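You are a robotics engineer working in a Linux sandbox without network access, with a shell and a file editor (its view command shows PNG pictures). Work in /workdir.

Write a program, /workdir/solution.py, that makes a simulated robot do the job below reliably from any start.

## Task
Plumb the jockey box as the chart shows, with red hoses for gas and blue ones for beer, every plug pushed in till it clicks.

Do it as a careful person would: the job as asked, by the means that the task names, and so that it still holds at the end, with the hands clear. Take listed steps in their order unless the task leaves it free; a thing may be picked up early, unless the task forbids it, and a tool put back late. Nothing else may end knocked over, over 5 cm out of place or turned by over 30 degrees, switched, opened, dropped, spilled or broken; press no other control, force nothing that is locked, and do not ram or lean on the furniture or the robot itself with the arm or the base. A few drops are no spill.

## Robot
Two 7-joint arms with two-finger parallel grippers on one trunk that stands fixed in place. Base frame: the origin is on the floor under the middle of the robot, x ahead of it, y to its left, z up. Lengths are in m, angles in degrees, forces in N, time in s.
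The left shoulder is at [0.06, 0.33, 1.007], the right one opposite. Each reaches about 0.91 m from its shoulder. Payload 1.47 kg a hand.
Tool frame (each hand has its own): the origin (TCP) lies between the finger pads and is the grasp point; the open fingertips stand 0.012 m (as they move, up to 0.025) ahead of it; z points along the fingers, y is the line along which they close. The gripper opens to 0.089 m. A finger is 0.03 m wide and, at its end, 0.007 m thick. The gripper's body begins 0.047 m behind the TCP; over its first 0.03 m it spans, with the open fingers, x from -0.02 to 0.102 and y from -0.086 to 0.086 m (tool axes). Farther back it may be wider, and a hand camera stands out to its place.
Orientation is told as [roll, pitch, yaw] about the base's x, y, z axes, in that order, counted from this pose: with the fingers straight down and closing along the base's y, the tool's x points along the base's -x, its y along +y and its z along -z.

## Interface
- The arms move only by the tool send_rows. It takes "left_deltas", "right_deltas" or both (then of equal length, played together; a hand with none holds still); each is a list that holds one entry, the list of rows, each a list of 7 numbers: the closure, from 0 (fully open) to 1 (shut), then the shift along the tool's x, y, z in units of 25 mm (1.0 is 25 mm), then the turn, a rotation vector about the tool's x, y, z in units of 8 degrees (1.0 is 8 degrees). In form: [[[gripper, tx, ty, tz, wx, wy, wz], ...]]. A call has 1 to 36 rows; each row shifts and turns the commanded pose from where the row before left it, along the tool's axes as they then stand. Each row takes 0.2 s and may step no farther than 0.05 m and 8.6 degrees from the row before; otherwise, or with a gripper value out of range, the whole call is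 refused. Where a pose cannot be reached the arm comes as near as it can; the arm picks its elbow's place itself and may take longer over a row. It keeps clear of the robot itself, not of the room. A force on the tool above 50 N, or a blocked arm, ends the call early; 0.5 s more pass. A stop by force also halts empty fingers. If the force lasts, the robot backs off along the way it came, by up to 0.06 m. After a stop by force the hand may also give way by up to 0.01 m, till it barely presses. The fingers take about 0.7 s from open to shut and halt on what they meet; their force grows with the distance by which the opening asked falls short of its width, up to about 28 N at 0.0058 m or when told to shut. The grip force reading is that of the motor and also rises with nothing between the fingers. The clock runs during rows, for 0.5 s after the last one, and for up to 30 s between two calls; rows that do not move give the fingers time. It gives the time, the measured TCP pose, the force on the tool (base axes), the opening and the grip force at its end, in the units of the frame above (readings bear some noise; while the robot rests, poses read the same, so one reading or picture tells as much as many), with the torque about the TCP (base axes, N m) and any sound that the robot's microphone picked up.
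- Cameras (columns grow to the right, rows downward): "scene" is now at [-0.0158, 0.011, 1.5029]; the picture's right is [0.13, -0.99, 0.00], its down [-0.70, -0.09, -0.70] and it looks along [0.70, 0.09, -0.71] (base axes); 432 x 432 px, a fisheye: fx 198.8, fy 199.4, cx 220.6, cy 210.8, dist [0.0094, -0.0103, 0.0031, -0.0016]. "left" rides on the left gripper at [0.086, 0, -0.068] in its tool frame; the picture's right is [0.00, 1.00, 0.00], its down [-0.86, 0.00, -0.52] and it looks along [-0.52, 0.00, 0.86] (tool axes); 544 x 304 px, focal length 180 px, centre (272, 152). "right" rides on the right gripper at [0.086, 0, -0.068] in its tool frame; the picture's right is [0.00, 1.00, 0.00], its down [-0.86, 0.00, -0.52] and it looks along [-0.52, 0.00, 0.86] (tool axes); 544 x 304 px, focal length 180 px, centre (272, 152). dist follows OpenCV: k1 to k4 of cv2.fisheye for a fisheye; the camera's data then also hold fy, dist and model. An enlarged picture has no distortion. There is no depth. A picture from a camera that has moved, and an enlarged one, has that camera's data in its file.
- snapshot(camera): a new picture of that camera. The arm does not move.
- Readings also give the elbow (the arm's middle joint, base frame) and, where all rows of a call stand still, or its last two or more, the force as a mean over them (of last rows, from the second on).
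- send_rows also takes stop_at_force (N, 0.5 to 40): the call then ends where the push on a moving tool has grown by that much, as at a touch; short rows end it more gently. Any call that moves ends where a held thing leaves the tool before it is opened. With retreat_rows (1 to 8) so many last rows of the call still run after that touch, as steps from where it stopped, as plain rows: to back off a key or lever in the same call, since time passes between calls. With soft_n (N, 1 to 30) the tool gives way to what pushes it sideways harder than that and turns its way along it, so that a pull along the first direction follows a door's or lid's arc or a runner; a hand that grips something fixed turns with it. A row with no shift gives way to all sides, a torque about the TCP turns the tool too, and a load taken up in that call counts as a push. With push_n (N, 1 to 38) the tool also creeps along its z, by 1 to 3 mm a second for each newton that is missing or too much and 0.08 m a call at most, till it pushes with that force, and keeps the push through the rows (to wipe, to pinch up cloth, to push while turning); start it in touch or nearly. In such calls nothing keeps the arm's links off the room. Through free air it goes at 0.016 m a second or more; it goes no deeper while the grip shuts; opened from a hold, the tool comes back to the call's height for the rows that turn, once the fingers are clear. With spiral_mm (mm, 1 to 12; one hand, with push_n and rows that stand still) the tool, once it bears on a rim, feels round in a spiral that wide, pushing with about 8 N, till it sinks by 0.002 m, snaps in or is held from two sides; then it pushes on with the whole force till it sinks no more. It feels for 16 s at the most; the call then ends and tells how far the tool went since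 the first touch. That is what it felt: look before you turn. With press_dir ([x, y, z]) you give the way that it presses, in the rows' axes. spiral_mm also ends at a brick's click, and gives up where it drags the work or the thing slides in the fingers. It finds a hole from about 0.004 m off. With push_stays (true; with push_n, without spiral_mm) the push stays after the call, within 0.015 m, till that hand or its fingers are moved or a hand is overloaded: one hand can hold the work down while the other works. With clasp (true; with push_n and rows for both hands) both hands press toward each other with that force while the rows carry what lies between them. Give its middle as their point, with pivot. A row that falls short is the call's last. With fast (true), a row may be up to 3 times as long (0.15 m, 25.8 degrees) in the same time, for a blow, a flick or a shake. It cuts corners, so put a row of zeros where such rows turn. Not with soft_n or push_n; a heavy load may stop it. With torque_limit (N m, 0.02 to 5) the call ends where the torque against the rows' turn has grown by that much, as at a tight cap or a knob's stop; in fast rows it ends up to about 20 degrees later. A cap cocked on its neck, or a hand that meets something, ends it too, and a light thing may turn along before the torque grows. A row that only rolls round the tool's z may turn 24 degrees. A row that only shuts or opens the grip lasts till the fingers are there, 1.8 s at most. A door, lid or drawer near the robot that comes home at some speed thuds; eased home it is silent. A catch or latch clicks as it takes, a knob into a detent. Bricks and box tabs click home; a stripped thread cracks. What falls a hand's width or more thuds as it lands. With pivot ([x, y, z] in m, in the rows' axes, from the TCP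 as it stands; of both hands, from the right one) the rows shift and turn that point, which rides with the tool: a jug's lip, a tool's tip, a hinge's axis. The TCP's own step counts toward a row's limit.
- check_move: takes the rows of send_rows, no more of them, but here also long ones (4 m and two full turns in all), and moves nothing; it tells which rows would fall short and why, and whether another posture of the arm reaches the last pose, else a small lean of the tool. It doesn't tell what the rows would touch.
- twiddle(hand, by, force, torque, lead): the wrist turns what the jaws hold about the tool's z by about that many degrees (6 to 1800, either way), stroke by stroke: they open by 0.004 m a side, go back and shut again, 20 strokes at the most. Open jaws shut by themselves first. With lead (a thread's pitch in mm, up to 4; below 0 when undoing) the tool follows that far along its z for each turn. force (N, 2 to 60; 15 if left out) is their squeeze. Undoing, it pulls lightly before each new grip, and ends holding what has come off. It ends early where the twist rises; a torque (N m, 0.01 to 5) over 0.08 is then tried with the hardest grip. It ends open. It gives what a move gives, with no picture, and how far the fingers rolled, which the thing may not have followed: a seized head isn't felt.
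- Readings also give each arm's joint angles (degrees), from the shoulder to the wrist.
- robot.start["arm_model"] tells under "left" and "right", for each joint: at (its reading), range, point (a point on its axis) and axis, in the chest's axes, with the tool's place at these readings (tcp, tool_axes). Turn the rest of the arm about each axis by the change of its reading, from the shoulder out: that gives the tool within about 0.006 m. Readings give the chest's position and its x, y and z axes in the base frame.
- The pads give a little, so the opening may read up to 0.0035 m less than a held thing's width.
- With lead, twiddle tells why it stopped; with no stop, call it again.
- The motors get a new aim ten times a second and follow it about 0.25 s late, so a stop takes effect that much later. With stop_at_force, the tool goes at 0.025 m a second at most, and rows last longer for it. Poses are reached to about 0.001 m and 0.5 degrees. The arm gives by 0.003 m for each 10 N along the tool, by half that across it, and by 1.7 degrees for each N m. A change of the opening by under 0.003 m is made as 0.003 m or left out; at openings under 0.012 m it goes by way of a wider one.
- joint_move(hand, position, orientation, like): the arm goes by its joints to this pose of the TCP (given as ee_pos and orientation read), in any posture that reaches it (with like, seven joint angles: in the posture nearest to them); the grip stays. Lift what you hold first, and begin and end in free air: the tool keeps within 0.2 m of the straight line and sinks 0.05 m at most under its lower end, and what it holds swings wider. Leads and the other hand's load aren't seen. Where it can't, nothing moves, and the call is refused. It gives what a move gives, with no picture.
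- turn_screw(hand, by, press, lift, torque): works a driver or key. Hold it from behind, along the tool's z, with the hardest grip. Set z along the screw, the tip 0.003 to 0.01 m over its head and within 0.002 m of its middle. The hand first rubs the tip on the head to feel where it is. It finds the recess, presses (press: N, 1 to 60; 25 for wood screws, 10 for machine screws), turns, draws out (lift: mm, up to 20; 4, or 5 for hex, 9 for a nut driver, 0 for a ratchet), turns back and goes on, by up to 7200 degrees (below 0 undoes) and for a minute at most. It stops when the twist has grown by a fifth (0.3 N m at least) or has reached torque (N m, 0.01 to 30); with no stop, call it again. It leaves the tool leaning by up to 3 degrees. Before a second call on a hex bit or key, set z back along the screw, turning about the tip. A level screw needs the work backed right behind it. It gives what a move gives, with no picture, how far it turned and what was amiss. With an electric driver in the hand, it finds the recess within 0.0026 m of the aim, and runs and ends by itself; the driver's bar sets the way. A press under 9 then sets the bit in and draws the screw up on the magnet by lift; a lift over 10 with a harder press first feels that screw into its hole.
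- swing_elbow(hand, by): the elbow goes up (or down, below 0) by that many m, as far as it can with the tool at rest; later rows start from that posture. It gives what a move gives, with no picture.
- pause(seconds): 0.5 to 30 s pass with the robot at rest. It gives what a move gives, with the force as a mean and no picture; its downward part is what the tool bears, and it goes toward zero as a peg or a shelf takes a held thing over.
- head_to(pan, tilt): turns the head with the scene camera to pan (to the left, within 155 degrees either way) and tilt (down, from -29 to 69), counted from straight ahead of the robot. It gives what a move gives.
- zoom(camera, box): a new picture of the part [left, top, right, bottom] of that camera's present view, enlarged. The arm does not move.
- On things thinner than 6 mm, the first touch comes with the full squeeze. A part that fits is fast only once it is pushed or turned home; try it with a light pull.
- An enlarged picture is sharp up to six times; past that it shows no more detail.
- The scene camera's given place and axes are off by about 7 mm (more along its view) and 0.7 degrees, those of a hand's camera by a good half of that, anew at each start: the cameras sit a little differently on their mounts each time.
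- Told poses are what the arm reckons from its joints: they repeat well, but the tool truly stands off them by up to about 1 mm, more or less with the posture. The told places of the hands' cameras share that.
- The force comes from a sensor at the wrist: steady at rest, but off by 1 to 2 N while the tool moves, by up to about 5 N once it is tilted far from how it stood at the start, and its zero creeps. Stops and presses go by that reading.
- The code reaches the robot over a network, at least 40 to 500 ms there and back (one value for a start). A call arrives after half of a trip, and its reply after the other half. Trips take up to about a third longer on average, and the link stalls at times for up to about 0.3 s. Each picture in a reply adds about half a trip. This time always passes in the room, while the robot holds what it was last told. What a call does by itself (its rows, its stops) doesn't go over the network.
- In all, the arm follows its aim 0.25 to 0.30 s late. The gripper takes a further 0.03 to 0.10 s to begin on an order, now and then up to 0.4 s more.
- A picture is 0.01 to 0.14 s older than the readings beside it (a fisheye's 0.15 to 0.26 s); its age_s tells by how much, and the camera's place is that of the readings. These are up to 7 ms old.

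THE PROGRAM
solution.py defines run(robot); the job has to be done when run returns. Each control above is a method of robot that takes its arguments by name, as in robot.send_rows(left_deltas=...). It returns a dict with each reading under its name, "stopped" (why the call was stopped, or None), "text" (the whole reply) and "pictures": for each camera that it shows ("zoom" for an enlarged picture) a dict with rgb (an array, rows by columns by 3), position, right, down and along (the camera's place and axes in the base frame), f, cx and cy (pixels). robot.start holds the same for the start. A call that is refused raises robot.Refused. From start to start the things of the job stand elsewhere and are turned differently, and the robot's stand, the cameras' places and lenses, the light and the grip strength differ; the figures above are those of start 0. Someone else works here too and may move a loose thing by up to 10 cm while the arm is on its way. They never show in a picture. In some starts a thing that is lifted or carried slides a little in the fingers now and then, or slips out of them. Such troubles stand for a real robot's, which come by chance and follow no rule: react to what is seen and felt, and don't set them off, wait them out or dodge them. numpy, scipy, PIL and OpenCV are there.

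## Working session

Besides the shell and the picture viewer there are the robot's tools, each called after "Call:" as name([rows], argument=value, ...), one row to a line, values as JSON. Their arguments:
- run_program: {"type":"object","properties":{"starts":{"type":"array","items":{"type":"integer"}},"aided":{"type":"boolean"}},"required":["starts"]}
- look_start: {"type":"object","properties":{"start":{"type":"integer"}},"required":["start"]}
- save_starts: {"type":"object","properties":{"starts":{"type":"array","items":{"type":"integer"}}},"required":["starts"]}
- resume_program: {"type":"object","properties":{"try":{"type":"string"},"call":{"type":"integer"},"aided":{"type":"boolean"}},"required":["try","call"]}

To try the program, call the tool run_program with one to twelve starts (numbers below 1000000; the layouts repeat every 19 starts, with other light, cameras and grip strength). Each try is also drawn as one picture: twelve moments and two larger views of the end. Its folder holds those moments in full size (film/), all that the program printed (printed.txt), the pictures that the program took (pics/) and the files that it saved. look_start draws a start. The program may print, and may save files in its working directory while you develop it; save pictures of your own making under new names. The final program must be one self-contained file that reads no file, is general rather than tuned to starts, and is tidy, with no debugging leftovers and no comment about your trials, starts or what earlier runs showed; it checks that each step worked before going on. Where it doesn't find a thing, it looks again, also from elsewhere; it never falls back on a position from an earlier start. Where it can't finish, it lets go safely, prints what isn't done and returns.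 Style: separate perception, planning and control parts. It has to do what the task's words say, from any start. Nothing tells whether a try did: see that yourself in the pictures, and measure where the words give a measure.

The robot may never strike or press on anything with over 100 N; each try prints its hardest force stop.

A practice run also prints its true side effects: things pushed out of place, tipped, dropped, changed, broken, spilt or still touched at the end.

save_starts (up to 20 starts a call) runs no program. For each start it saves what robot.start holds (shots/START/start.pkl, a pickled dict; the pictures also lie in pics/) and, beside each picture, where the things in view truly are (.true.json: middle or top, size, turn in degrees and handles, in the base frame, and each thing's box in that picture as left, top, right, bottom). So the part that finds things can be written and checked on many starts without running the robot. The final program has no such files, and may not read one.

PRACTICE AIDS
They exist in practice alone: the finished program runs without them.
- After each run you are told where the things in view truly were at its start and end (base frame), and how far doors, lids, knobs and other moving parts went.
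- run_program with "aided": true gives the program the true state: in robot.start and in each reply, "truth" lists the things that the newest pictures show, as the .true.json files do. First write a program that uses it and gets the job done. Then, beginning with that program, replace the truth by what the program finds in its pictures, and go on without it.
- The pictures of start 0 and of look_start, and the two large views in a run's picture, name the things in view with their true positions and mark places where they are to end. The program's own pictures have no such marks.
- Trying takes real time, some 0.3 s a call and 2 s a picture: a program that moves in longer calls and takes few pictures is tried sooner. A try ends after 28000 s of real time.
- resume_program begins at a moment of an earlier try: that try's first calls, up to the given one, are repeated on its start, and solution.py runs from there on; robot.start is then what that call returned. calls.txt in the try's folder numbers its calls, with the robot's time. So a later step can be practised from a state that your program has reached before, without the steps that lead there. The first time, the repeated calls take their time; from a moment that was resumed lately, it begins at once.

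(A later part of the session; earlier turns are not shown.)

```bash
cd /workdir && cat src/4_model.py src/5_plans.py
```

```text
# ======================================================================================
# Planning
# ======================================================================================
# A pose is (x, y, z, yaw, pitch, roll) of the point between a hand's fingertips. At pitch 0
# the fingers point down and the camera is behind them, seen along the yaw. A plug is held
# across the fingers with its tip pointing away from the camera. The hand leans back from
# the plug, most of all for the tall box, to keep the gripper's body off the panel, and it
# rolls about the plug where something stands close beside it.

HOLD_POINT = np.array([0.0, 0.0, 0.0213])
HOLD_DISTANCE = -0.019
LEANS = {"regulator": np.radians([16, 25]), "box": np.radians([24]), "keg": np.radians([16])}
FINGERS_DOWN = np.diag([-1.0, 1.0, -1.0])


def pose_at(point, yaw, pitch=0.0, roll=0.0):
    return np.r_[point, yaw, pitch, roll]


def moved(pose, shift):
    return pose + np.r_[shift, 0, 0, 0]


def axes_at(yaw, pitch, roll=0.0):
    return Rotation.from_euler("yxz", np.stack(np.broadcast_arrays(pitch, roll, yaw), -1)).as_matrix()


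def tool_of(pose):
    """The TCP and the tool's axes for a pose, or for many."""
    axes = axes_at(*pose[..., 3:].T) @ FINGERS_DOWN
    return pose[..., :3] - axes @ HOLD_POINT, axes


def plug_axes(pose, socket):
    """The directions (along, left, up) of a plug that a hand at this pose holds before a socket."""
    return axes_at(pose[3], np.pi / 2 * socket.on_keg, pose[5])


def through(start, waypoints, step=0.035, twist=0.125):
    """Poses (or pairs of them) in even steps from `start` through the waypoints."""
    poses = []
    for stop in waypoints:
        change = stop - start
        sizes = np.linalg.norm(change.reshape(-1, 2, 3), axis=-1) / [step, twist]
        count = max(1, int(np.ceil(sizes.max())))
        poses += [start + change * number / count for number in range(1, count + 1)]
        start = stop
    return np.array(poses)


def shoulder_of(hand):
    return np.array([0.06, 0.33 * SIDE[hand], 1.007])


def stretch(point, hand):
    """How far a point lies from this hand's shoulder, seen from above."""
    return np.linalg.norm(np.asarray(point)[..., :2] - shoulder_of(hand)[:2], axis=-1)


def extension(pose, hand):
    """How far the wrist is from the shoulder at this pose; the arm is straight at 0.65."""
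    tcp, axes = tool_of(pose)
    x, y, z = (tcp - shoulder_of(hand)) @ axes
    return float(np.hypot(np.hypot(x, y) - 0.076, z - 0.247))


def park_pose(hand):
    """Where a hand waits, out of the head camera's way."""
    return pose_at([0.20, 0.55 * SIDE[hand], 1.13], SIDE[hand] * np.pi / 4)


def fingertip_drop(pose, opening):
    """How far the lowest corner of a fingertip is below the point between the fingertips."""
    return 0.003 * np.cos(pose[4]) + 0.015 * abs(np.sin(pose[4])) + (opening / 2 + 0.007) * abs(np.sin(pose[5]))


@dataclass
class Grip:
    """How a plug sits in a hand: the lean, and its tip's place (along, left, up) from the fingers."""
    lean: float
    tip: np.ndarray

    @classmethod
    def at(cls, pose, height):
        """The grip on a lying plug when the hand is at this pose, so high over the table."""
        return cls(-pose[4], np.array([STEM_END - HOLD_DISTANCE, 0.0, BODY_RADIUS - height]))

    @property
    def middle(self):
        """The place of the middle of the plug's body."""
        return self.tip - [STEM_END - BODY_END / 2, 0, 0]

    def slipped(self, shift, tilt):
        """The grip after the plug has shifted and tilted about its middle."""
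        return Grip(self.lean + tilt, (self.middle + shift) @ turn([0, tilt, 0]) + self.tip - self.middle)

    def pose_before(self, socket, like, gap):
        """The pose with the plug's tip this far before a socket, turned about the plug `like` another."""
        pose = pose_at(socket.at(-gap), like[3], np.pi / 2 * socket.on_keg - self.lean, like[5])
        return moved(pose, -plug_axes(pose, socket) @ self.tip)


# ---- Room for the hand ---------------------------------------------------------------

# The hand with its jaws nearly shut, as balls (x, y, z, radius) in the tool's frame.
HAND_SHAPE = np.array([(x, side * y, z, radius) for side in (1, -1) for x, y, z, radius in [
    (0, 0.011, 0.012, 0.014), (0, 0.015, -0.012, 0.015), (0, 0.045, -0.048, 0.016),
    (0, 0.024, -0.078, 0.027), (0, 0.024, -0.11, 0.027), (0, 0.024, -0.14, 0.027),
    (-0.04, 0.01, -0.088, 0.017), (-0.04, 0.01, -0.125, 0.017),
    (0, 0.012, -0.18, 0.04), (0, 0, -0.23, 0.042), (0, 0, -0.28, 0.05),
    (0.088, 0, -0.072, 0.02), (0.05, 0, -0.11, 0.016)]])


def distance_to_fixtures(points, bench):
    """How far these points are from the kegs, the regulator, the box and the plugs in them."""
    def outside(*excess):
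        return np.linalg.norm(np.maximum(excess, 0), axis=0) + np.minimum(np.max(excess, axis=0), 0)

    height, distances = points[..., 2] - bench.table, []
    for fixture in bench.fixtures:
        offset = points - fixture.middle
        if fixture.kind == "keg":
            away = np.linalg.norm(offset[..., :2], axis=-1)
            distances += [outside(away - KEG_RADIUS, height - 0.115), outside(away - 0.06, offset[..., 2])]
        for front, rear, width, top in BLOCKS.get(fixture.kind, ()):
            distances.append(outside(np.abs(offset @ fixture.back - (front + rear) / 2) - (rear - front) / 2,
                                     np.abs(offset @ np.cross(fixture.back, UP)) - width / 2, height - top))
    for socket in bench.sockets:
        if socket.filled:
            distances += [np.linalg.norm(points - socket.at(-run), axis=-1) - 0.009 for run in (0.01, 0.025, 0.04)]
    return np.min(distances, axis=0)


def clearance(poses, bench):
    """The least distance of the hand from the fixtures at each of these poses."""
    tcps, axes = tool_of(np.atleast_2d(poses))
    balls = tcps[:, None] + np.einsum("nij,bj->nbi", axes, HAND_SHAPE[:, :3])
    return (distance_to_fixtures(balls, bench) - HAND_SHAPE[:, 3]).min(1)


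def way_is_clear(waypoints, bench, margin=0.004, loaded=False):
    poses = np.vstack([waypoints[0], through(waypoints[0], waypoints[1:], step=0.012)])
    tips = poses[3:, :3] + 0.033 * axes_at(poses[3:, 3], poses[3:, 4] + LEANS["keg"][0])[..., 0]
    if loaded and distance_to_fixtures(tips, bench).min() < 0.004:
        return False
    return clearance(poses, bench).min() > margin


def finger_room(point, axis, clutter, inner):
    """How far from a grasp's middle line the nearest thing lies that a finger could land on."""
    offset = (clutter - point)[:, :2]
    along, across = offset @ axis[:2], np.abs(offset @ np.cross(UP, axis)[:2])
    return float(np.min(across[(np.abs(along) < 0.018) & (across > inner)], initial=0.05))


# ---- Taking hold ---------------------------------------------------------------------

CRUISE_HEIGHT = 0.32
HOVER_HEIGHT = 0.05
CARRY_HEIGHT = 0.22
LOOK_GAP = 0.04
TAUT = 0.57
PLUG_OPENINGS = (0.032, 0.027, 0.023)
HOSE_OPENINGS = (0.026, 0.018)


@dataclass(eq=False)
class Grasp:
    """A way to take a plug, or (with no plug) to take its hose `behind` the plug."""
    hand: str
    colour: str
    pose: np.ndarray
    opening: float
    plug: Plug = None
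    behind: float = 0.0
    cost: float = 0.0
    approach: list = None

    @property
    def lead(self):
        """How far ahead of the fingers the hose follows where they point."""
        return min(self.behind, 0.11)

    @property
    def hover(self):
        return moved(self.pose, HOVER_HEIGHT * UP)

    @property
    def grip(self):
        return Grip.at(self.pose, fingertip_drop(self.pose, self.opening))


def yaws_for(direction, hand):
    """The yaws with this bearing that the hand's wrist may be able to take."""
    yaws = direction + 2 * np.pi * np.array([-1, 0, 1])
    return [yaw for yaw in yaws if -60 < SIDE[hand] * np.degrees(yaw) < 320]


def aloft(pose, hand, bench):
    """The pose above this one from which the hand travels, drawn in where the arm is short."""
    shoulder = shoulder_of(hand)[:2]
    reach = np.clip(stretch(pose, hand), 0.26, 0.55)
    return pose_at(np.r_[shoulder + reach * unit(pose[:2] - shoulder), bench.table + CRUISE_HEIGHT], pose[3], -0.15)


def has_approach(grasp, bench):
    """Find a way from the waiting place to just over a grasp; False if the hand has no room there."""
    if grasp.approach is None:
        top = aloft(grasp.pose, grasp.hand, bench)
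        ways = ([moved(top, [-back, 0, 0]), moved(grasp.hover, [-back / 3, 0, 0.04]), grasp.hover] for back in (0, 0.05, 0.1))
        grasp.approach = next((way for way in ways if way_is_clear([park_pose(grasp.hand)] + way + [grasp.pose], bench)), [])
    return bool(grasp.approach)


def opening_for(room, openings):
    """The widest of these openings that keeps the fingers off what lies `room` from the middle."""
    return next((opening for opening in openings if opening / 2 + 0.008 < room), None)


def clutter_round(plug, survey):
    """All that lies on the table but the plug itself."""
    offset = survey.clutter - plug.face
    along, across = offset @ plug.axis, offset @ np.cross(UP, plug.axis)
    own = (np.abs(across) < 0.016) & (along > BODY_END - 0.012) & (along < 0.012)
    others = [other.at(run) for other in survey.plugs if other is not plug for run in np.arange(BODY_END, STEM_END, 0.003)]
    paths = [hose.path for hose in survey.hoses if hose is not survey.hose_of(plug)]
    return np.vstack([survey.clutter[~own], np.reshape(others, (-1, 3))] + paths)


def plug_grasps(plug, leans, survey, bench, hands=HANDS):
    """The ways to take a plug straight from the table, the best first."""
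    if not isinstance(plug, Plug) or bench.inside(plug.at(HOLD_DISTANCE)) < 0.012:
        return []
    point = plug.at(HOLD_DISTANCE)
    widest = opening_for(finger_room(point, plug.axis, clutter_round(plug, survey), 0.0), PLUG_OPENINGS)
    if widest is None:
        return []
    ways = [(0.0, widest), (-0.16, min(widest, 0.027)), (0.16, min(widest, 0.027))]
    grasps = [Grasp(hand, plug.colour, pose_at(point, yaw, -lean, roll), opening, plug,
                    cost=10 * (PLUG_OPENINGS[0] - opening) + abs(roll) + 0.5 * abs(lean - leans[0])
                    + max(stretch(point, hand) - 0.5, 0) + 0.1 * abs(SIDE[hand] * yaw - np.pi / 2))
              for hand in hands for yaw in yaws_for(bearing(plug.axis), hand) for lean in leans for roll, opening in ways]
    grasps = [grasp for grasp in grasps if extension(grasp.pose, grasp.hand) < 0.63 and has_approach(grasp, bench)]
    return sorted(grasps, key=lambda grasp: grasp.cost)


def hose_grasps(hose, end, survey, bench):
    """The ways to take a hose near one end, for a plug that cannot be taken where it lies."""
    path = hose.path_from(end)
    run = arc_lengths(path)
    unseen = 0.0 if end is not None else max(HOSE_LENGTH - run[-1], 0)
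    others = np.vstack([survey.clutter[cKDTree(path[:, :2]).query(survey.clutter[:, :2])[0] > 0.008]]
                       + [other.path for other in survey.hoses if other is not hose])
    grasps = []
    for distance in np.arange(0.025, min(run[-1], HOSE_LENGTH - unseen - 0.25) - 0.02, 0.015):
        ahead, point, back = (path[np.searchsorted(run, distance + shift)] for shift in (-0.015, 0, 0.015))
        axis = heading(bearing(ahead - back))
        opening = opening_for(finger_room(point, axis, others, 0.0), HOSE_OPENINGS)
        if opening is None or bench.inside(point) < 0.02:
            continue
        behind = distance + unseen + HOLD_DISTANCE - FERRULE_END
        grasps += [Grasp(hand, hose.colour, pose_at(point, yaw), opening, None, behind,
                         0.2 + 2 * behind + 5 * (HOSE_OPENINGS[0] - opening) + max(stretch(point, hand) - 0.5, 0))
                   for hand in HANDS for yaw in yaws_for(bearing(axis), hand) if 0.17 < stretch(point, hand) < 0.72]
    return grasps


# ---- Carrying ------------------------------------------------------------------------

@dataclass(eq=False)
class Errand:
    """One hand's part of a plan: take hold, lift (in step with the other hand, if that has a
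    part too), and carry to a socket or to a place on the table."""
    grasp: Grasp
    lift: list
    carry: list
    socket: Socket = None

    @property
    def waypoints(self):
        end = [self.grasp.grip.pose_before(self.socket, self.carry[-1], -STEM_END - 0.008)] if self.socket else []
        return self.grasp.approach + [self.grasp.pose] + self.lift + self.carry + end


def lifted(grasp, rise, back):
    """The pose to which a hand rises from a grasp, drawing back along the hose and coming upright."""
    away = np.tan(grasp.pose[5]) * heading(grasp.pose[3] - np.pi / 2)
    return pose_at(grasp.pose[:3] + rise * (UP + 2 * away) - back * heading(grasp.pose[3]), *grasp.pose[3:5])


def has_room_at(socket, grip, like, hand, bench):
    way = [grip.pose_before(socket, like, gap) for gap in (LOOK_GAP, -STEM_END)]
    return extension(way[1], hand) < 0.615 and way_is_clear(way, bench)


def ways_to_panel(start, grip, hand, socket, bench):
    """Ways to a socket of the regulator or the box, the plainest first."""
    for roll in sorted(np.linspace(-0.9, 0.9, 13), key=abs):
        like = pose_at(socket.point, bearing(socket.fixture.back), 0, roll)
        if abs(like[3] - start[3]) < np.radians(280) and has_room_at(socket, grip, like, hand, bench):
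            staged = moved(grip.pose_before(socket, like, LOOK_GAP + 0.025), 0.02 * UP)
            for share, back in ((0.7, 0.02), (0.7, 0.07), (0.2, 0.07), (0.2, 0.14)):
                middle = moved(start + share * (staged - start), [-back, 0, 0.02])
                yield [middle, staged, grip.pose_before(socket, like, LOOK_GAP)]


def ways_to_keg(start, grip, hand, socket, bench):
    """Ways to a socket on a keg; the hand tips over while it points across, where the wrist turns freely."""
    for angle in (120, 105, 135, 90, 150, 160, 170, 75, 185):
        like = pose_at(socket.point, SIDE[hand] * np.radians(angle))
        if has_room_at(socket, grip, like, hand, bench):
            over = grip.pose_before(socket, like, LOOK_GAP)
            for back in (0.08, 0.15):
                middle = pose_at(over[:3] + [-back, 0, 0.03], SIDE[hand] * np.radians(min(angle, 120)), 0.75 * over[4])
                yield [middle, moved(over, [-0.02, 0, 0.03]), over]


def way_to(socket, start, grip, hand, bench, tether=None):
    """The best clear way to a socket that leaves slack in a hose tied at `tether`; None if there is none."""
    ways = (ways_to_keg if socket.on_keg else ways_to_panel)(start, grip, hand, socket, bench)
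    return next((way for way in ways if is_slack([start] + way, tether) and way_is_clear([start] + way, bench, loaded=True)), None)


def is_slack(way, tether):
    if tether is None:
        return True
    spans = [np.linalg.norm(pose[:3] - tether) for pose in way]
    return max(spans) <= max(spans[0], TAUT)


def tether_of(hose):
    return hose.anchor and hose.anchor.at(FERRULE_END)


def lifting_ways(grasps, sockets, bench):
    """Ways on which both hands raise a hose clear of the table and bring it before its sockets."""
    side, (panel, keg) = SIDE[grasps[1].hand], (socket.point for socket in sockets)
    waiting = np.array([keg[0] - 0.19, panel[1] + side * min(side * (keg[1] - panel[1]) + 0.1, 0.42), bench.table + CARRY_HEIGHT])
    ends = [pose_at(point, SIDE[grasp.hand] * np.pi / 2, grasp.pose[4])
            for grasp, point in zip(grasps, (waiting - [0, 0.5 * side, 0], waiting))]
    firsts = [lifted(grasp, 0.05, 0.02) for grasp in grasps]
    middle = np.mean(firsts, 0)[:3]
    share = min(0.56 / np.linalg.norm(firsts[0][:3] - firsts[1][:3]), 1)
    for back in (0.0, 0.04, 0.08):
        highs = [np.r_[np.maximum(middle + share * (first[:3] - middle) - [back, 0, 0], [0.28, -1, waiting[2]]), first[3:]]
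                 for first in firsts]
        ways = [list(way) for way in zip(firsts, highs, ends)]
        if all(way_is_clear([grasp.pose] + way, bench, loaded=True) for grasp, way in zip(grasps, ways)):
            yield ways


def two_handed_plans(hose, panel, survey, bench):
    """Plans that take a hose by both its plugs and connect it, first at the panel, then at the keg."""
    sockets = (panel, bench.keg_socket(panel))
    hands = HANDS[::-1] if sockets[1].point[1] > panel.point[1] else HANDS
    if not all(isinstance(end, Plug) for end in hose.ends):
        return
    plugs = sorted(hose.ends, key=lambda plug: SIDE[hands[1]] * plug.face[1])
    if abs(plugs[0].face[1] - plugs[1].face[1]) < 0.26:
        return
    choices = [plug_grasps(plug, LEANS[socket.fixture.kind], survey, bench, [hand])
               for plug, socket, hand in zip(plugs, sockets, hands)]
    for grasps in sorted(itertools.product(*choices), key=lambda pair: pair[0].cost + pair[1].cost):
        for lifts in itertools.islice(lifting_ways(grasps, sockets, bench), 1):
            carries = [way_to(socket, lift[-1], grasp.grip, grasp.hand, bench, tether) for grasp, lift, socket, tether
                       in zip(grasps, lifts, sockets, (lifts[1][-1][:3], panel.at(FERRULE_END)))]
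            if all(carries):
                yield [Errand(*parts) for parts in zip(grasps, lifts, carries, sockets)]


def one_handed_plans(hose, end, socket, survey, bench):
    """Plans that take one plug and push it into this socket."""
    for grasp in plug_grasps(end, LEANS[socket.fixture.kind], survey, bench):
        lift = lifted(grasp, 0.12 if socket.on_keg else 0.06, 0.025)
        way = way_to(socket, lift, grasp.grip, grasp.hand, bench, tether_of(hose))
        if way and way_is_clear([grasp.pose, lift], bench):
            yield [Errand(grasp, [lift], way, socket)]


# ---- Moving a plug to a better place -------------------------------------------------

def taking_costs(points, yaw, hand, bench):
    """How hard it would be for this hand to take a plug that lies at these points with this yaw."""
    reach = stretch(points, hand)
    poses = np.column_stack([points, np.tile([yaw, -LEANS["box"][0], 0], (len(points), 1))])
    return (3 * np.maximum(reach - 0.55, 0) + 3 * np.maximum(0.24 - reach, 0) + 10 * np.maximum(0.035 - clearance(poses, bench), 0)
            + 2 * max(abs(wrap(SIDE[hand] * yaw - np.radians(110))) - np.radians(110), 0))


def resting_places(grasp, start, path, tether, taker, survey, bench):
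    """Poses in which to lay down the end of a hose that runs along `path`, so that `taker` can take its plug.

    A hose stays as it was laid if it was pulled there; pushed back along itself, it bulges and springs.
    """
    run = arc_lengths(path)
    grid = np.array(list(itertools.product(np.arange(0.25, 0.7, 0.02), np.arange(-0.6, 0.61, 0.02), [bench.table + BODY_RADIUS])))
    inside = np.array([bench.inside(point) for point in grid])
    free = (distance_to_fixtures(grid, bench) > 0.05) & (inside > 0.05)
    free &= np.linalg.norm(grid - path[np.searchsorted(run, grasp.behind - grasp.lead)], axis=1) > 0.04 + 0.2 * grasp.behind
    if tether is not None:
        free &= np.linalg.norm(grid - tether, axis=1) < TAUT - 0.02
    grid, inside = grid[free], inside[free]
    others = survey.clutter[cKDTree(path[run < grasp.behind + 0.15, :2]).query(survey.clutter[:, :2])[0] > 0.015]
    tree, places = cKDTree(np.vstack([others, [[0, 0, 0]]])[:, :2]), []
    for yaw in start[3] + np.radians([0, -20, 20, -40, 40, -65, 65, -95, 95, -130, 130, -165, 165]):
        if not -25 < SIDE[grasp.hand] * np.degrees(yaw) < 320:
            continue
        axis = heading(yaw)
        room = np.min([tree.query((grid + along * axis)[:, :2])[0] for along in (-0.025, 0, 0.025)], axis=0)
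        holds = grid - grasp.lead * axis
        travel = np.linalg.norm((holds - start[:3])[:, :2], axis=1)
        roots = path[np.minimum(np.searchsorted(run, grasp.behind + 0.2 + travel), len(path) - 1)]
        slack = np.linalg.norm(start[:3] - roots, axis=1) - np.linalg.norm(holds - roots, axis=1)
        costs = (0.6 * travel + 0.05 * abs(yaw - start[3]) + 0.3 * (1 - unit(holds - roots) @ axis)
                 + (2.0 if tether is None else 0.5) * np.maximum(slack - 0.02, 0)
                 + 8 * np.maximum(0.04 - room, 0) + 2 * np.maximum(0.09 - inside, 0)
                 + 2 * np.maximum(stretch(holds, grasp.hand) - 0.6, 0) + taking_costs(grid, yaw, taker, bench))
        places += [(costs[i], pose_at(holds[i], yaw, grasp.pose[4])) for i in np.argsort(costs)[:4] if bench.inside(holds[i]) > 0.02]
    return [place for _, place in sorted(places, key=lambda place: place[0])]


def ways_down(grasp, start, height, places, tether, bench):
    """Clear ways from `start` to these places; the last stretch lays the dangling end out."""
    for place in places:
        way = [moved(place, height * UP + 0.5 * grasp.lead * heading(place[3])), moved(place, 0.012 * UP)]
        if is_slack([start] + way, tether) and way_is_clear([start] + way, bench, loaded=True):
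            yield way


def shifting_plans(hose, end, taker, survey, bench):
    """Plans that move a plug to where `taker` can take it from, the best first."""
    grasps = plug_grasps(end, [np.radians(10)], survey, bench) + hose_grasps(hose, end, survey, bench)
    for grasp in sorted(grasps, key=lambda grasp: grasp.cost):
        rise = 0.04 + 0.8 * grasp.lead
        lift, tether = lifted(grasp, rise, 0.015 + 0.2 * grasp.lead), tether_of(hose)
        if has_approach(grasp, bench) and way_is_clear([grasp.pose, lift], bench):
            places = resting_places(grasp, grasp.pose, hose.path_from(end), tether, taker, survey, bench)
            for way in itertools.islice(ways_down(grasp, lift, rise, places, tether, bench), 2):
                yield [Errand(grasp, [lift], way)]


# ---- What to do next -----------------------------------------------------------------

def open_panels(hose, bench):
    """The sockets of the regulator or the box that a loose hose could go to."""
    return [socket for socket in bench.sockets if socket.colour == hose.colour and not socket.on_keg and not socket.filled]


def hindrance(panel, bench):
    """How many free sockets a hose from this socket to its keg would hang in front of."""
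    low, high = sorted([panel.point[1], bench.keg_socket(panel).point[1]])
    return sum(low < other.point[1] < high for other in bench.sockets if not other.on_keg and not other.filled)


def hand_on_side(point, other):
    return HANDS[int(point[1] < other[1])]


def finishing_plans(hose, survey, bench):
    """Plans for the free end of a hose that is plugged in at a panel."""
    end, socket = hose.other(hose.anchor), bench.keg_socket(hose.anchor)
    yield from one_handed_plans(hose, end, socket, survey, bench)
    yield from shifting_plans(hose, end, hand_on_side(socket.point, hose.anchor.point), survey, bench)


def freeing_plans(hose, survey, bench):
    """Plans that move a plug of a loose hose which the hand on its side cannot take."""
    for end in hose.ends:
        path = hose.path_from(end)
        taker = hand_on_side(path[0], path[-1])
        if not plug_grasps(end, LEANS["box"], survey, bench, [taker]):
            yield from shifting_plans(hose, end, taker, survey, bench)


def starting_plans(hose, survey, bench):
    """Plans that plug in one end of a loose hose."""
    for end, panel in itertools.product(hose.ends, open_panels(hose, bench)):
        yield from one_handed_plans(hose, end, panel, survey, bench)


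def plans(survey, bench):
    """Every plan worth trying, the best first.

    Hoses are finished one by one: the uppermost first, so that no other comes up with it, and
    those before the rest that leave the free sockets open and lie nearest to the fixtures.
    """
    options = []
    for hose in survey.hoses:
        if hose.anchor:
            options.append((2 * hose.burden - 2, finishing_plans(hose, survey, bench)))
            continue
        cost, panels = 4 * hose.burden - 2 * hose.path[:, 0].mean(), open_panels(hose, bench)
        options += [(cost + 0.4 * hindrance(panel, bench), two_handed_plans(hose, panel, survey, bench)) for panel in panels]
        options += [(cost + 1.2, freeing_plans(hose, survey, bench)), (cost + 8, starting_plans(hose, survey, bench))]
    for _, some in sorted(options, key=lambda option: option[0]):
        yield from itertools.islice(some, 8)
```

```bash
cd /workdir && cat src/6_control.py src/7_job.py
```

```text
# ======================================================================================
# Control
# ======================================================================================

FULL_OPENING = 0.0888
PARK_POSTURE = (40, -65, -30, 130, -30, 110, -115)
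CAMERA_PLACE = np.array([0.086, 0.0, -0.068])
CAMERA_AXES = np.array([[0.0, 1.0, 0.0], [-0.855, 0.0, -0.519], [-0.519, 0.0, 0.855]]).T


class Hand:
    """One arm with its gripper and its camera."""

    def __init__(self, robot, name):
        self.robot, self.name = robot, name
        self.reply, self.closure = robot.start, 0.0
        self.pose = park_pose(name)
        self.mount = np.zeros(6)
        self.clicks = 0

    def read(self, what):
        return np.array(self.reply[f"{self.name}_{what}"], float)

    @property
    def tool(self):
        return self.read("ee_pos"), Rotation.from_euler("xyz", self.read("orientation"), degrees=True).as_matrix() @ FINGERS_DOWN

    @property
    def point(self):
        """The measured place of the point between the fingertips."""
        tcp, axes = self.tool
        return tcp + axes @ HOLD_POINT

    @property
    def force(self):
        return self.read("ft_force")

    @property
    def holds_plug(self):
        return 0.0135 < self.read("width") < 0.0195

    @property
    def holds_hose(self):
        return 0.002 < self.read("width") < 0.0105

    @property
    def here(self):
        """The pose last asked for, at the measured place."""
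        return np.r_[self.point, self.pose[3:]]

    def rows(self, poses):
        (tcp, axes), rows = self.tool, []
        for next_tcp, next_axes in zip(*tool_of(poses)):
            shift, twist = (next_tcp - tcp) @ axes / 0.025, np.degrees(rotvec_of(axes.T @ next_axes)) / 8
            rows.append([self.closure, *shift.tolist(), *twist.tolist()])
            tcp, axes = next_tcp, next_axes
        return rows

    def send(self, rows, **options):
        send_together([self], [rows], **options)

    def reaches(self, waypoints):
        """Whether the arm could pass through these poses from where it is."""
        poses = through(self.pose, waypoints, step=0.3, twist=0.6)
        try:
            answer = self.robot.check_move(**{f"{self.name}_deltas": [self.rows(poses)]})
        except self.robot.Refused as refusal:
            note("   refused", refusal)  #DEV
            return False
        if "every row is in reach" not in answer["text"]: note("   check", len(poses), answer["text"][:300])  #DEV
        return "every row is in reach" in answer["text"]

    def follow(self, poses):
        """Note at which of these poses the hand has come to stand; True if it is the last one."""
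        (tcp, axes), (tcps, all_axes) = self.tool, tool_of(poses)
        away = np.linalg.norm(tcps - tcp, axis=1) + 0.1 * np.linalg.norm(all_axes - axes, axis=(1, 2))
        arrived = away[-1] < 0.02
        self.pose = poses[-1 if arrived and not self.reply["stopped"] else away.argmin()]
        return arrived

    def move(self, *waypoints, **options):
        return move_together([self], [waypoints], **options)

    def nudge(self, shift, twist=np.zeros(3)):
        """Shift and turn the hand's aim a little, whatever it presses on."""
        axes = self.tool[1]
        self.send([[self.closure, *(shift @ axes / 0.025).tolist(), *(np.degrees(twist @ axes) / 8).tolist()]])

    def go(self, *waypoints, **options):
        if not self.move(*waypoints, **options):
            raise Trouble(f"the {self.name} hand was stopped on its way")

    def jaws(self, opening):
        self.closure = float(np.clip(1 - opening / FULL_OPENING, 0, 1))
        self.send([[self.closure] + [0.0] * 6])

    def settle_in_park(self):
        """Go by the joints to the waiting posture."""
        self.pose = park_pose(self.name)
        tcp, axes = tool_of(self.pose)
        angles = Rotation.from_matrix(axes @ FINGERS_DOWN).as_euler("xyz", degrees=True)
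        self.reply = self.robot.joint_move(hand=self.name, position=tcp.tolist(), orientation=angles.tolist(),
                                           like=list(PARK_POSTURE))

    def raw_view(self, points=None, margin=0.03):
        """A picture from the hand's camera, enlarged round these points if any are given."""
        if points is None:
            return View.of(self.robot.snapshot(camera=self.name)["pictures"][self.name])
        tcp, axes = self.tool
        camera = View(None, tcp + axes @ CAMERA_PLACE, axes @ CAMERA_AXES, 180.0, np.array([272.0, 152.0]))
        pixels = camera.project(points)
        spare = margin * camera.f / np.linalg.norm(np.mean(points, 0) - camera.position)
        half = np.clip(np.max((np.ptp(pixels, axis=0) / 2 + spare) / camera.centre), 1 / 6, 1) * camera.centre
        middle = np.clip((pixels.min(0) + pixels.max(0)) / 2, half, 2 * camera.centre - half)
        box = np.round(np.r_[middle - half, middle + half]).astype(int).tolist()
        return View.of(self.robot.zoom(camera=self.name, box=box)["pictures"]["zoom"])

    def view(self, points=None, margin=0.03):
        return self.raw_view(points, margin).corrected(self.mount)


def send_together(hands, rows, **options):
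    reply = hands[0].robot.send_rows(**{f"{hand.name}_deltas": [some] for hand, some in zip(hands, rows)}, **options)
    for hand in hands:
        hand.reply = reply
        hand.clicks += "snap" in reply["text"] or "click" in reply["text"]
        trace(hand, options)  #DEV


def move_together(hands, ways, step=0.035, **options):
    """Take the hands through their waypoints in step; True if nothing stopped them on the way."""
    poses = through(np.array([hand.here for hand in hands]), np.swapaxes(ways, 0, 1), step=step)
    for first in range(0, len(poses), 36):
        parts = np.swapaxes(poses[first:first + 36], 0, 1)
        send_together(hands, [hand.rows(part) for hand, part in zip(hands, parts)], **options)
        arrived = [hand.follow(part) for hand, part in zip(hands, parts)]
        if hands[0].reply["stopped"] or not all(arrived):
            return False
    return True


class Head:
    """The scene camera, which looks the table over in enlarged tiles."""
    TILES = [(x, y) for y in (-0.31, 0.13) for x in (-0.88, -0.44, 0, 0.44, 0.88)]

    def __init__(self, robot):
        self.robot, self.lens = robot, robot.start["pictures"]["scene"]
        self.mount = np.zeros(6)
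        robot.head_to(pan=0, tilt=57)
        robot.pause(seconds=0.5)

    def pixel(self, x, y):
        """Where the fisheye shows the direction (x, y, 1) of the camera's frame."""
        lens, slope = self.lens, np.hypot(x, y) + 1e-9
        angle = np.arctan(slope)
        angle *= 1 + sum(k * angle ** (2 * i + 2) for i, k in enumerate(lens["dist"]))
        return lens["cx"] + lens["f"] * angle * x / slope, lens["cy"] + lens["fy"] * angle * y / slope

    def tile(self, x, y, half=0.23):
        box = [self.pixel(x - half, y)[0], self.pixel(x, y - half)[1],
               self.pixel(x + half, y)[0], self.pixel(x, y + half)[1]]
        return View.of(self.robot.zoom(camera="scene", box=[round(edge) for edge in box])["pictures"]["zoom"])

    def raw_views(self):
        return [self.tile(x, y) for x, y in self.TILES]


# ======================================================================================
# The job
# ======================================================================================

START_GAP = 0.005
HARDEST_PUSH = 25
SEARCH = 0.001 * np.array([(0, 0), (0, 1.8), (0, -1.8), (2, 0), (-2, 0), (0, 3.6), (0, -3.6),
                           (2, 2.5), (-2, 2.5), (2, -2.5), (-2, -2.5)])
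ROCKING = np.array([(0, 1, 0), (0, 0, 0.6), (0, -1, 0), (0, 0, -0.6)])


class Job:
    def __init__(self, robot):
        self.hands = {name: Hand(robot, name) for name in HANDS}
        for hand in self.hands.values():
            hand.settle_in_park()
        self.head = Head(robot)
        self.bench = None
        self.misses = []

    # ---- Getting to know the bench ----

    def look_round(self):
        tiles = self.head.raw_views()
        fixtures, table = find_fixtures(table_view(tiles, 0.74))
        if sorted(fixture.kind for fixture in fixtures) != ["box", "keg", "keg", "regulator"]:
            raise Trouble("the two kegs, the regulator and the box were not all found")
        self.bench = bench = Bench(table, fixtures)
        sightings = []
        for tile in tiles:
            rings = find_rings(tile)
            sightings += [("scene", tile, fixture, match_rings(tile, rings, fixture, [0, 1], 0.012)) for fixture in fixtures]
        for hand in self.hands.values():
            sightings += self.tour(hand)
        mounts = adjust([sighting for sighting in sightings if sighting[3] is not None], fixtures)
        self.head.mount = mounts["scene"]
        for name, hand in self.hands.items():
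            hand.mount = mounts[name]
        bench.table = float(np.median([fixture.middle[2] - KINDS[fixture.kind][2] for fixture in fixtures]))
        top = table_view([tile.corrected(self.head.mount) for tile in tiles], bench.table)
        bench.colour, bench.outline = find_table(top, bench.table, fixtures)
        kegs = sorted((fixture for fixture in fixtures if fixture.kind == "keg"), key=lambda keg: greenness(top, keg))
        for keg, drink in zip(kegs, DRINKS):
            keg.drinks = (drink, drink)
        for fixture in fixtures:
            if fixture.kind != "keg":
                fixture.drinks = DRINKS if reads_cider(top, fixture, 1) > reads_cider(top, fixture, 0) else DRINKS[::-1]
        bench.sockets = [Socket(fixture, index) for fixture in fixtures for index in (0, 1)]
        note_bench(self, sightings, mounts)  #DEV

    def tour(self, hand):
        """Show a hand's camera the nearest keg and panel from several sides."""
        sightings, side = [], SIDE[hand.name]
        keg, panel = (max((fixture for fixture in self.bench.fixtures if (fixture.kind == "keg") == is_keg),
                          key=lambda fixture: side * fixture.middle[1]) for is_keg in (True, False))
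        stops = [(keg, pose_at(keg.middle + [-0.02, 0, 0.15], side * np.radians(yaw), np.radians(pitch)))
                 for yaw, pitch in ((190, 13), (100, 18), (95, 75), (135, 75))]
        for yaw, rise in ((45, 0.15), (0, 0.09)):
            yaw = bearing(panel.back) + side * np.radians(yaw)
            stops.append((panel, pose_at(panel.middle - 0.2 * heading(yaw) + rise * UP, yaw, -0.2)))
        for fixture, pose in stops:
            ways = ([pose], [aloft(pose, hand.name, self.bench), pose])
            way = next((way for way in ways if way_is_clear([hand.pose] + way, self.bench, 0.04) and hand.reaches(way)), None)
            if way is not None:
                hand.go(*way)
                view = hand.raw_view(fixture.points, 0.07)
                sightings.append((hand.name, view, fixture, match_rings(view, find_rings(view), fixture, [0, 1], 0.06)))
        self.withdraw(hand)
        return sightings

    def look_over(self):
        bench = self.bench
        top = table_view([tile.corrected(self.head.mount) for tile in self.head.raw_views()], bench.table)
        survey = survey_table(top, bench.table, bench.colour, bench.sockets)
        note_survey(self, top, survey)  #DEV
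        return survey

    # ---- Handling ----

    def withdraw(self, hand):
        way = [aloft(hand.pose, hand.name, self.bench), park_pose(hand.name)]
        if hand.reaches(way):
            hand.move(*way)
        else:
            hand.move(np.r_[way[0][:3], hand.pose[3:]])
        hand.settle_in_park()

    def choose(self, survey):
        for plan in plans(survey, self.bench):
            if all(sum(np.linalg.norm(errand.grasp.pose[:3] - miss) < 0.01 for miss in self.misses) < 2
                   and self.hands[errand.grasp.hand].reaches(errand.waypoints) for errand in plan):
                return plan
        return None

    def sight(self, hand, grasp):
        """Look at a plug or hose from close by and say at which pose to take it."""
        point, yaw = grasp.pose[:3], grasp.pose[3]
        view = hand.view([point], 0.045)
        if grasp.plug:
            plug = plug_near(view, point, yaw, grasp.colour, self.bench)
            found = plug and (plug.at(HOLD_DISTANCE), yaw + wrap(bearing(plug.axis) - yaw))
        else:
            found = hose_near(view, point, yaw, grasp.colour)
        note_sight(view, grasp, found)  #DEV
        if not found:
            raise Trouble(f"the {grasp.colour} hose does not lie where it was seen")
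        return pose_at(*found, *grasp.pose[4:])

    def touch_table(self, hand, pose):
        """Lower the hand at this pose till the fingertips just touch the table."""
        level = self.bench.table + fingertip_drop(pose, hand.read("width"))
        low = np.r_[pose[:2], level, pose[3:]]
        hand.go(moved(low, 0.024 * UP), stop_at_force=8)
        hand.go(moved(low, 0.0035 * UP), step=0.003, stop_at_force=4)
        rest = hand.force[2]
        for _ in range(9):
            hand.nudge(np.r_[0.5 * (low[:2] - hand.point[:2]), -0.001])
            if hand.force[2] - rest > 1.3:
                break
        note("   touch", round((hand.point[2] - level) * 1000, 1), ((hand.point - low[:3])[:2] * 1000).round(1))  #DEV
        if abs(hand.point[2] - level) > 0.004:
            raise Trouble("the fingertips did not come down on the table")
        hand.nudge((0.0005 + 0.0003 * (hand.force[2] - rest)) * UP)

    def take(self, hand, grasp):
        hand.jaws(grasp.opening)
        hand.go(grasp.approach[0])
        hand.go(*grasp.approach[1:], stop_at_force=8)
        pose = self.sight(hand, grasp)
        self.touch_table(hand, pose)
        hand.jaws(0)
        if not (hand.holds_plug if grasp.plug else hand.holds_hose):
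            raise Trouble("the fingers did not close on the plug or hose alone")
        return Grip.at(pose, hand.point[2] - self.bench.table)

    def line_up(self, hand, socket, grip):
        """Look at the plug in the fingers and at its socket; give the pose with the tip before the hole."""
        inward = socket.fixture.inward
        view = hand.view([hand.point, socket.point], 0.025)
        axes = hand.tool[1] @ FINGERS_DOWN @ turn([0, grip.lean, 0])
        shift, tilt, plug_fit = find_held_plug(view, socket.colour, hand.point + axes @ grip.middle, axes)
        point, ring_fit = locate_ring(view, socket.point, inward, socket.colour, 0.01)
        note("   ring", round(ring_fit, 2), ((point - socket.point) * 1000).round(1), "plug", round(plug_fit, 2), (shift * 1000).round(1), np.degrees(tilt).round(1))  #DEV
        note_held(hand, "standoff", grip, view)  #DEV
        if ring_fit < 0.4:
            raise Trouble(f"{socket} is not where it was seen")
        grip = grip.slipped(shift + [0, 0, 0.0005], tilt)
        start = moved(grip.pose_before(socket, hand.pose, START_GAP), point - socket.point)
        if plug_fit < 0.2 or not way_is_clear([start, moved(start, (START_GAP + STEM_END) * inward)], self.bench, -0.002):
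            raise Trouble("the plug has slipped in the fingers")
        return start

    def press_in(self, hand, socket, aim, rest):
        """Push on, giving way sideways and rocking the plug so that it cannot wedge, till it clicks."""
        inward, frame = socket.fixture.inward, plug_axes(aim, socket)
        clicks, first = hand.clicks, hand.point
        for count in range(22):
            force, (tcp, axes) = hand.force - rest, hand.tool
            rocking = turn(frame @ ROCKING[count % 4] * np.radians(np.clip(0.5 * (count - 3), 0, 4)))
            twist = 0.8 * rotvec_of(rocking @ tool_of(aim)[1] @ axes.T)
            advance = np.clip(0.0007 * (min(13 + 2 * count, HARDEST_PUSH) + force @ inward), -0.003, 0.003)
            hand.nudge(advance * inward + 0.0003 * (force - inward * (force @ inward))
                       + np.cross(twist, tcp - socket.at(0.004)), twist)
            if hand.clicks > clicks or (hand.point - first) @ inward > STEM_END + 0.003:
                break
        note("   pressed", count, hand.clicks > clicks, round((hand.point - aim[:3]) @ inward * 1000 - 1000 * START_GAP, 1), ((hand.point - aim[:3]) @ frame * 1000)[1:].round(1), (hand.force - rest).round(1))  #DEV
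        hand.nudge(0.0006 * (hand.force - rest))
        return hand.clicks > clicks

    def push_home(self, hand, socket, grip):
        """Feel for the hole round the place where it was seen, and press the plug in."""
        inward, rest = socket.fixture.inward, hand.force
        start = self.line_up(hand, socket, grip)
        face, presses = 0.0, 0
        for left, up in SEARCH:
            aim = moved(start, plug_axes(start, socket) @ [0, left, up])
            hand.go(moved(aim, -0.007 * inward), step=0.005, stop_at_force=8)
            hand.move(aim, step=0.004, stop_at_force=6)
            hand.move(moved(aim, (START_GAP + 0.008) * inward), step=0.0016, stop_at_force=9)
            depth = (hand.point - aim[:3]) @ inward - START_GAP
            note("   mouth", left, up, round(depth * 1000, 1))  #DEV
            if not hand.holds_plug or presses == 3:
                break
            if depth > face + 0.0025:
                presses += 1
                if self.press_in(hand, socket, aim, rest):
                    socket.filled = True
                    return
            face = depth if depth < face or presses else face
            hand.move(moved(aim, -0.003 * inward), step=0.004, stop_at_force=15)
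        hand.move(moved(start, -LOOK_GAP * inward), step=0.005, stop_at_force=15)
        raise Trouble(f"no click at {socket}")

    def go_back(self, hands, ways):
        """Lead the hands back along these ways from where they have come to."""
        nearest = int(np.argmin([np.linalg.norm(pose[:3] - hands[0].point) for pose in ways[0]]))
        return move_together(hands, [way[nearest::-1] for way in ways], stop_at_force=10)

    def put_back(self, errands):
        """Lay a hose back to where it lay."""
        hands = [self.hands[errand.grasp.hand] for errand in errands]
        if hands and self.go_back(hands, [[moved(errand.grasp.pose, 0.015 * UP)] + errand.lift for errand in errands]):
            for hand in hands:
                self.set_down(hand)

    def put_aside(self, errand, anchor, survey):
        """Lay down the free end of a hose that is plugged in at `anchor`."""
        hand, tether = self.hands[errand.grasp.hand], anchor.at(FERRULE_END)
        path = np.linspace(hand.point, tether, 100)
        places = resting_places(errand.grasp, hand.pose, path, tether, hand.name, survey, self.bench)
        way = next((way for way in ways_down(errand.grasp, hand.pose, 0.06, places, tether, self.bench) if hand.reaches(way)), None)
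        if way and hand.move(*way, stop_at_force=10):
            self.set_down(hand)

    def set_down(self, hand):
        low = np.r_[hand.pose[:2], self.bench.table + fingertip_drop(hand.pose, 0) + 0.002, hand.pose[3:]]
        hand.move(low, step=0.004, stop_at_force=4)

    def leave(self, hand, opening):
        """Let go, back off along the fingers and go to wait."""
        if np.linalg.norm(hand.point - park_pose(hand.name)[:3]) > 0.02:
            hand.jaws(opening)
            hand.move(moved(hand.here, -0.08 * hand.tool[1][:, 2]), stop_at_force=8)
            self.withdraw(hand)

    def deliver(self, hand, errand, grip):
        try:
            hand.go(*errand.carry, stop_at_force=10)
            if errand.socket:
                self.push_home(hand, errand.socket, grip)
            else:
                self.set_down(hand)
        except Trouble:
            self.go_back([hand], [errand.lift[-1:] + errand.carry])
            raise

    def carry_out(self, plan, survey):
        hands, grips, under_way = [self.hands[errand.grasp.hand] for errand in plan], [], []
        note_plan(plan)  #DEV
        try:
            for hand, errand in zip(hands, plan):
                self.busy = errand
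                grips.append(self.take(hand, errand.grasp))
            under_way = list(plan)
            if not move_together(hands, [errand.lift for errand in plan], stop_at_force=8):
                raise Trouble("the hose could not be lifted")
            note_scene(self)  #DEV
            for hand, errand, grip in zip(hands, plan, grips):
                self.busy = errand
                self.deliver(hand, errand, grip)
                note_scene(self)  #DEV
                under_way.remove(errand)
                self.leave(hand, errand.grasp.opening)
        except Trouble as trouble:
            print(f"{trouble}; trying again")
            note("TROUBLE", trouble)  #DEV
            note_scene(self)  #DEV
            self.misses.append(self.busy.grasp.pose[:3])
            holding = [errand for errand in under_way if self.hands[errand.grasp.hand].read("width") > 0.002]
            if holding and plan[0].socket and plan[0].socket.filled:
                self.put_aside(holding[0], plan[0].socket, survey)
            else:
                self.put_back(holding)
            for hand, errand in zip(hands, plan):
                self.leave(hand, errand.grasp.opening)

    def work(self):
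        self.look_round()
        for _ in range(18):
            if all(socket.filled for socket in self.bench.sockets):
                break
            survey = self.look_over()
            plan = self.choose(survey)
            if plan is None:
                break
            self.carry_out(plan, survey)
        self.look_over()  #DEV
        print("not done:", [str(socket) for socket in self.bench.sockets if not socket.filled])


def run(robot):
    Job(robot).work()
```

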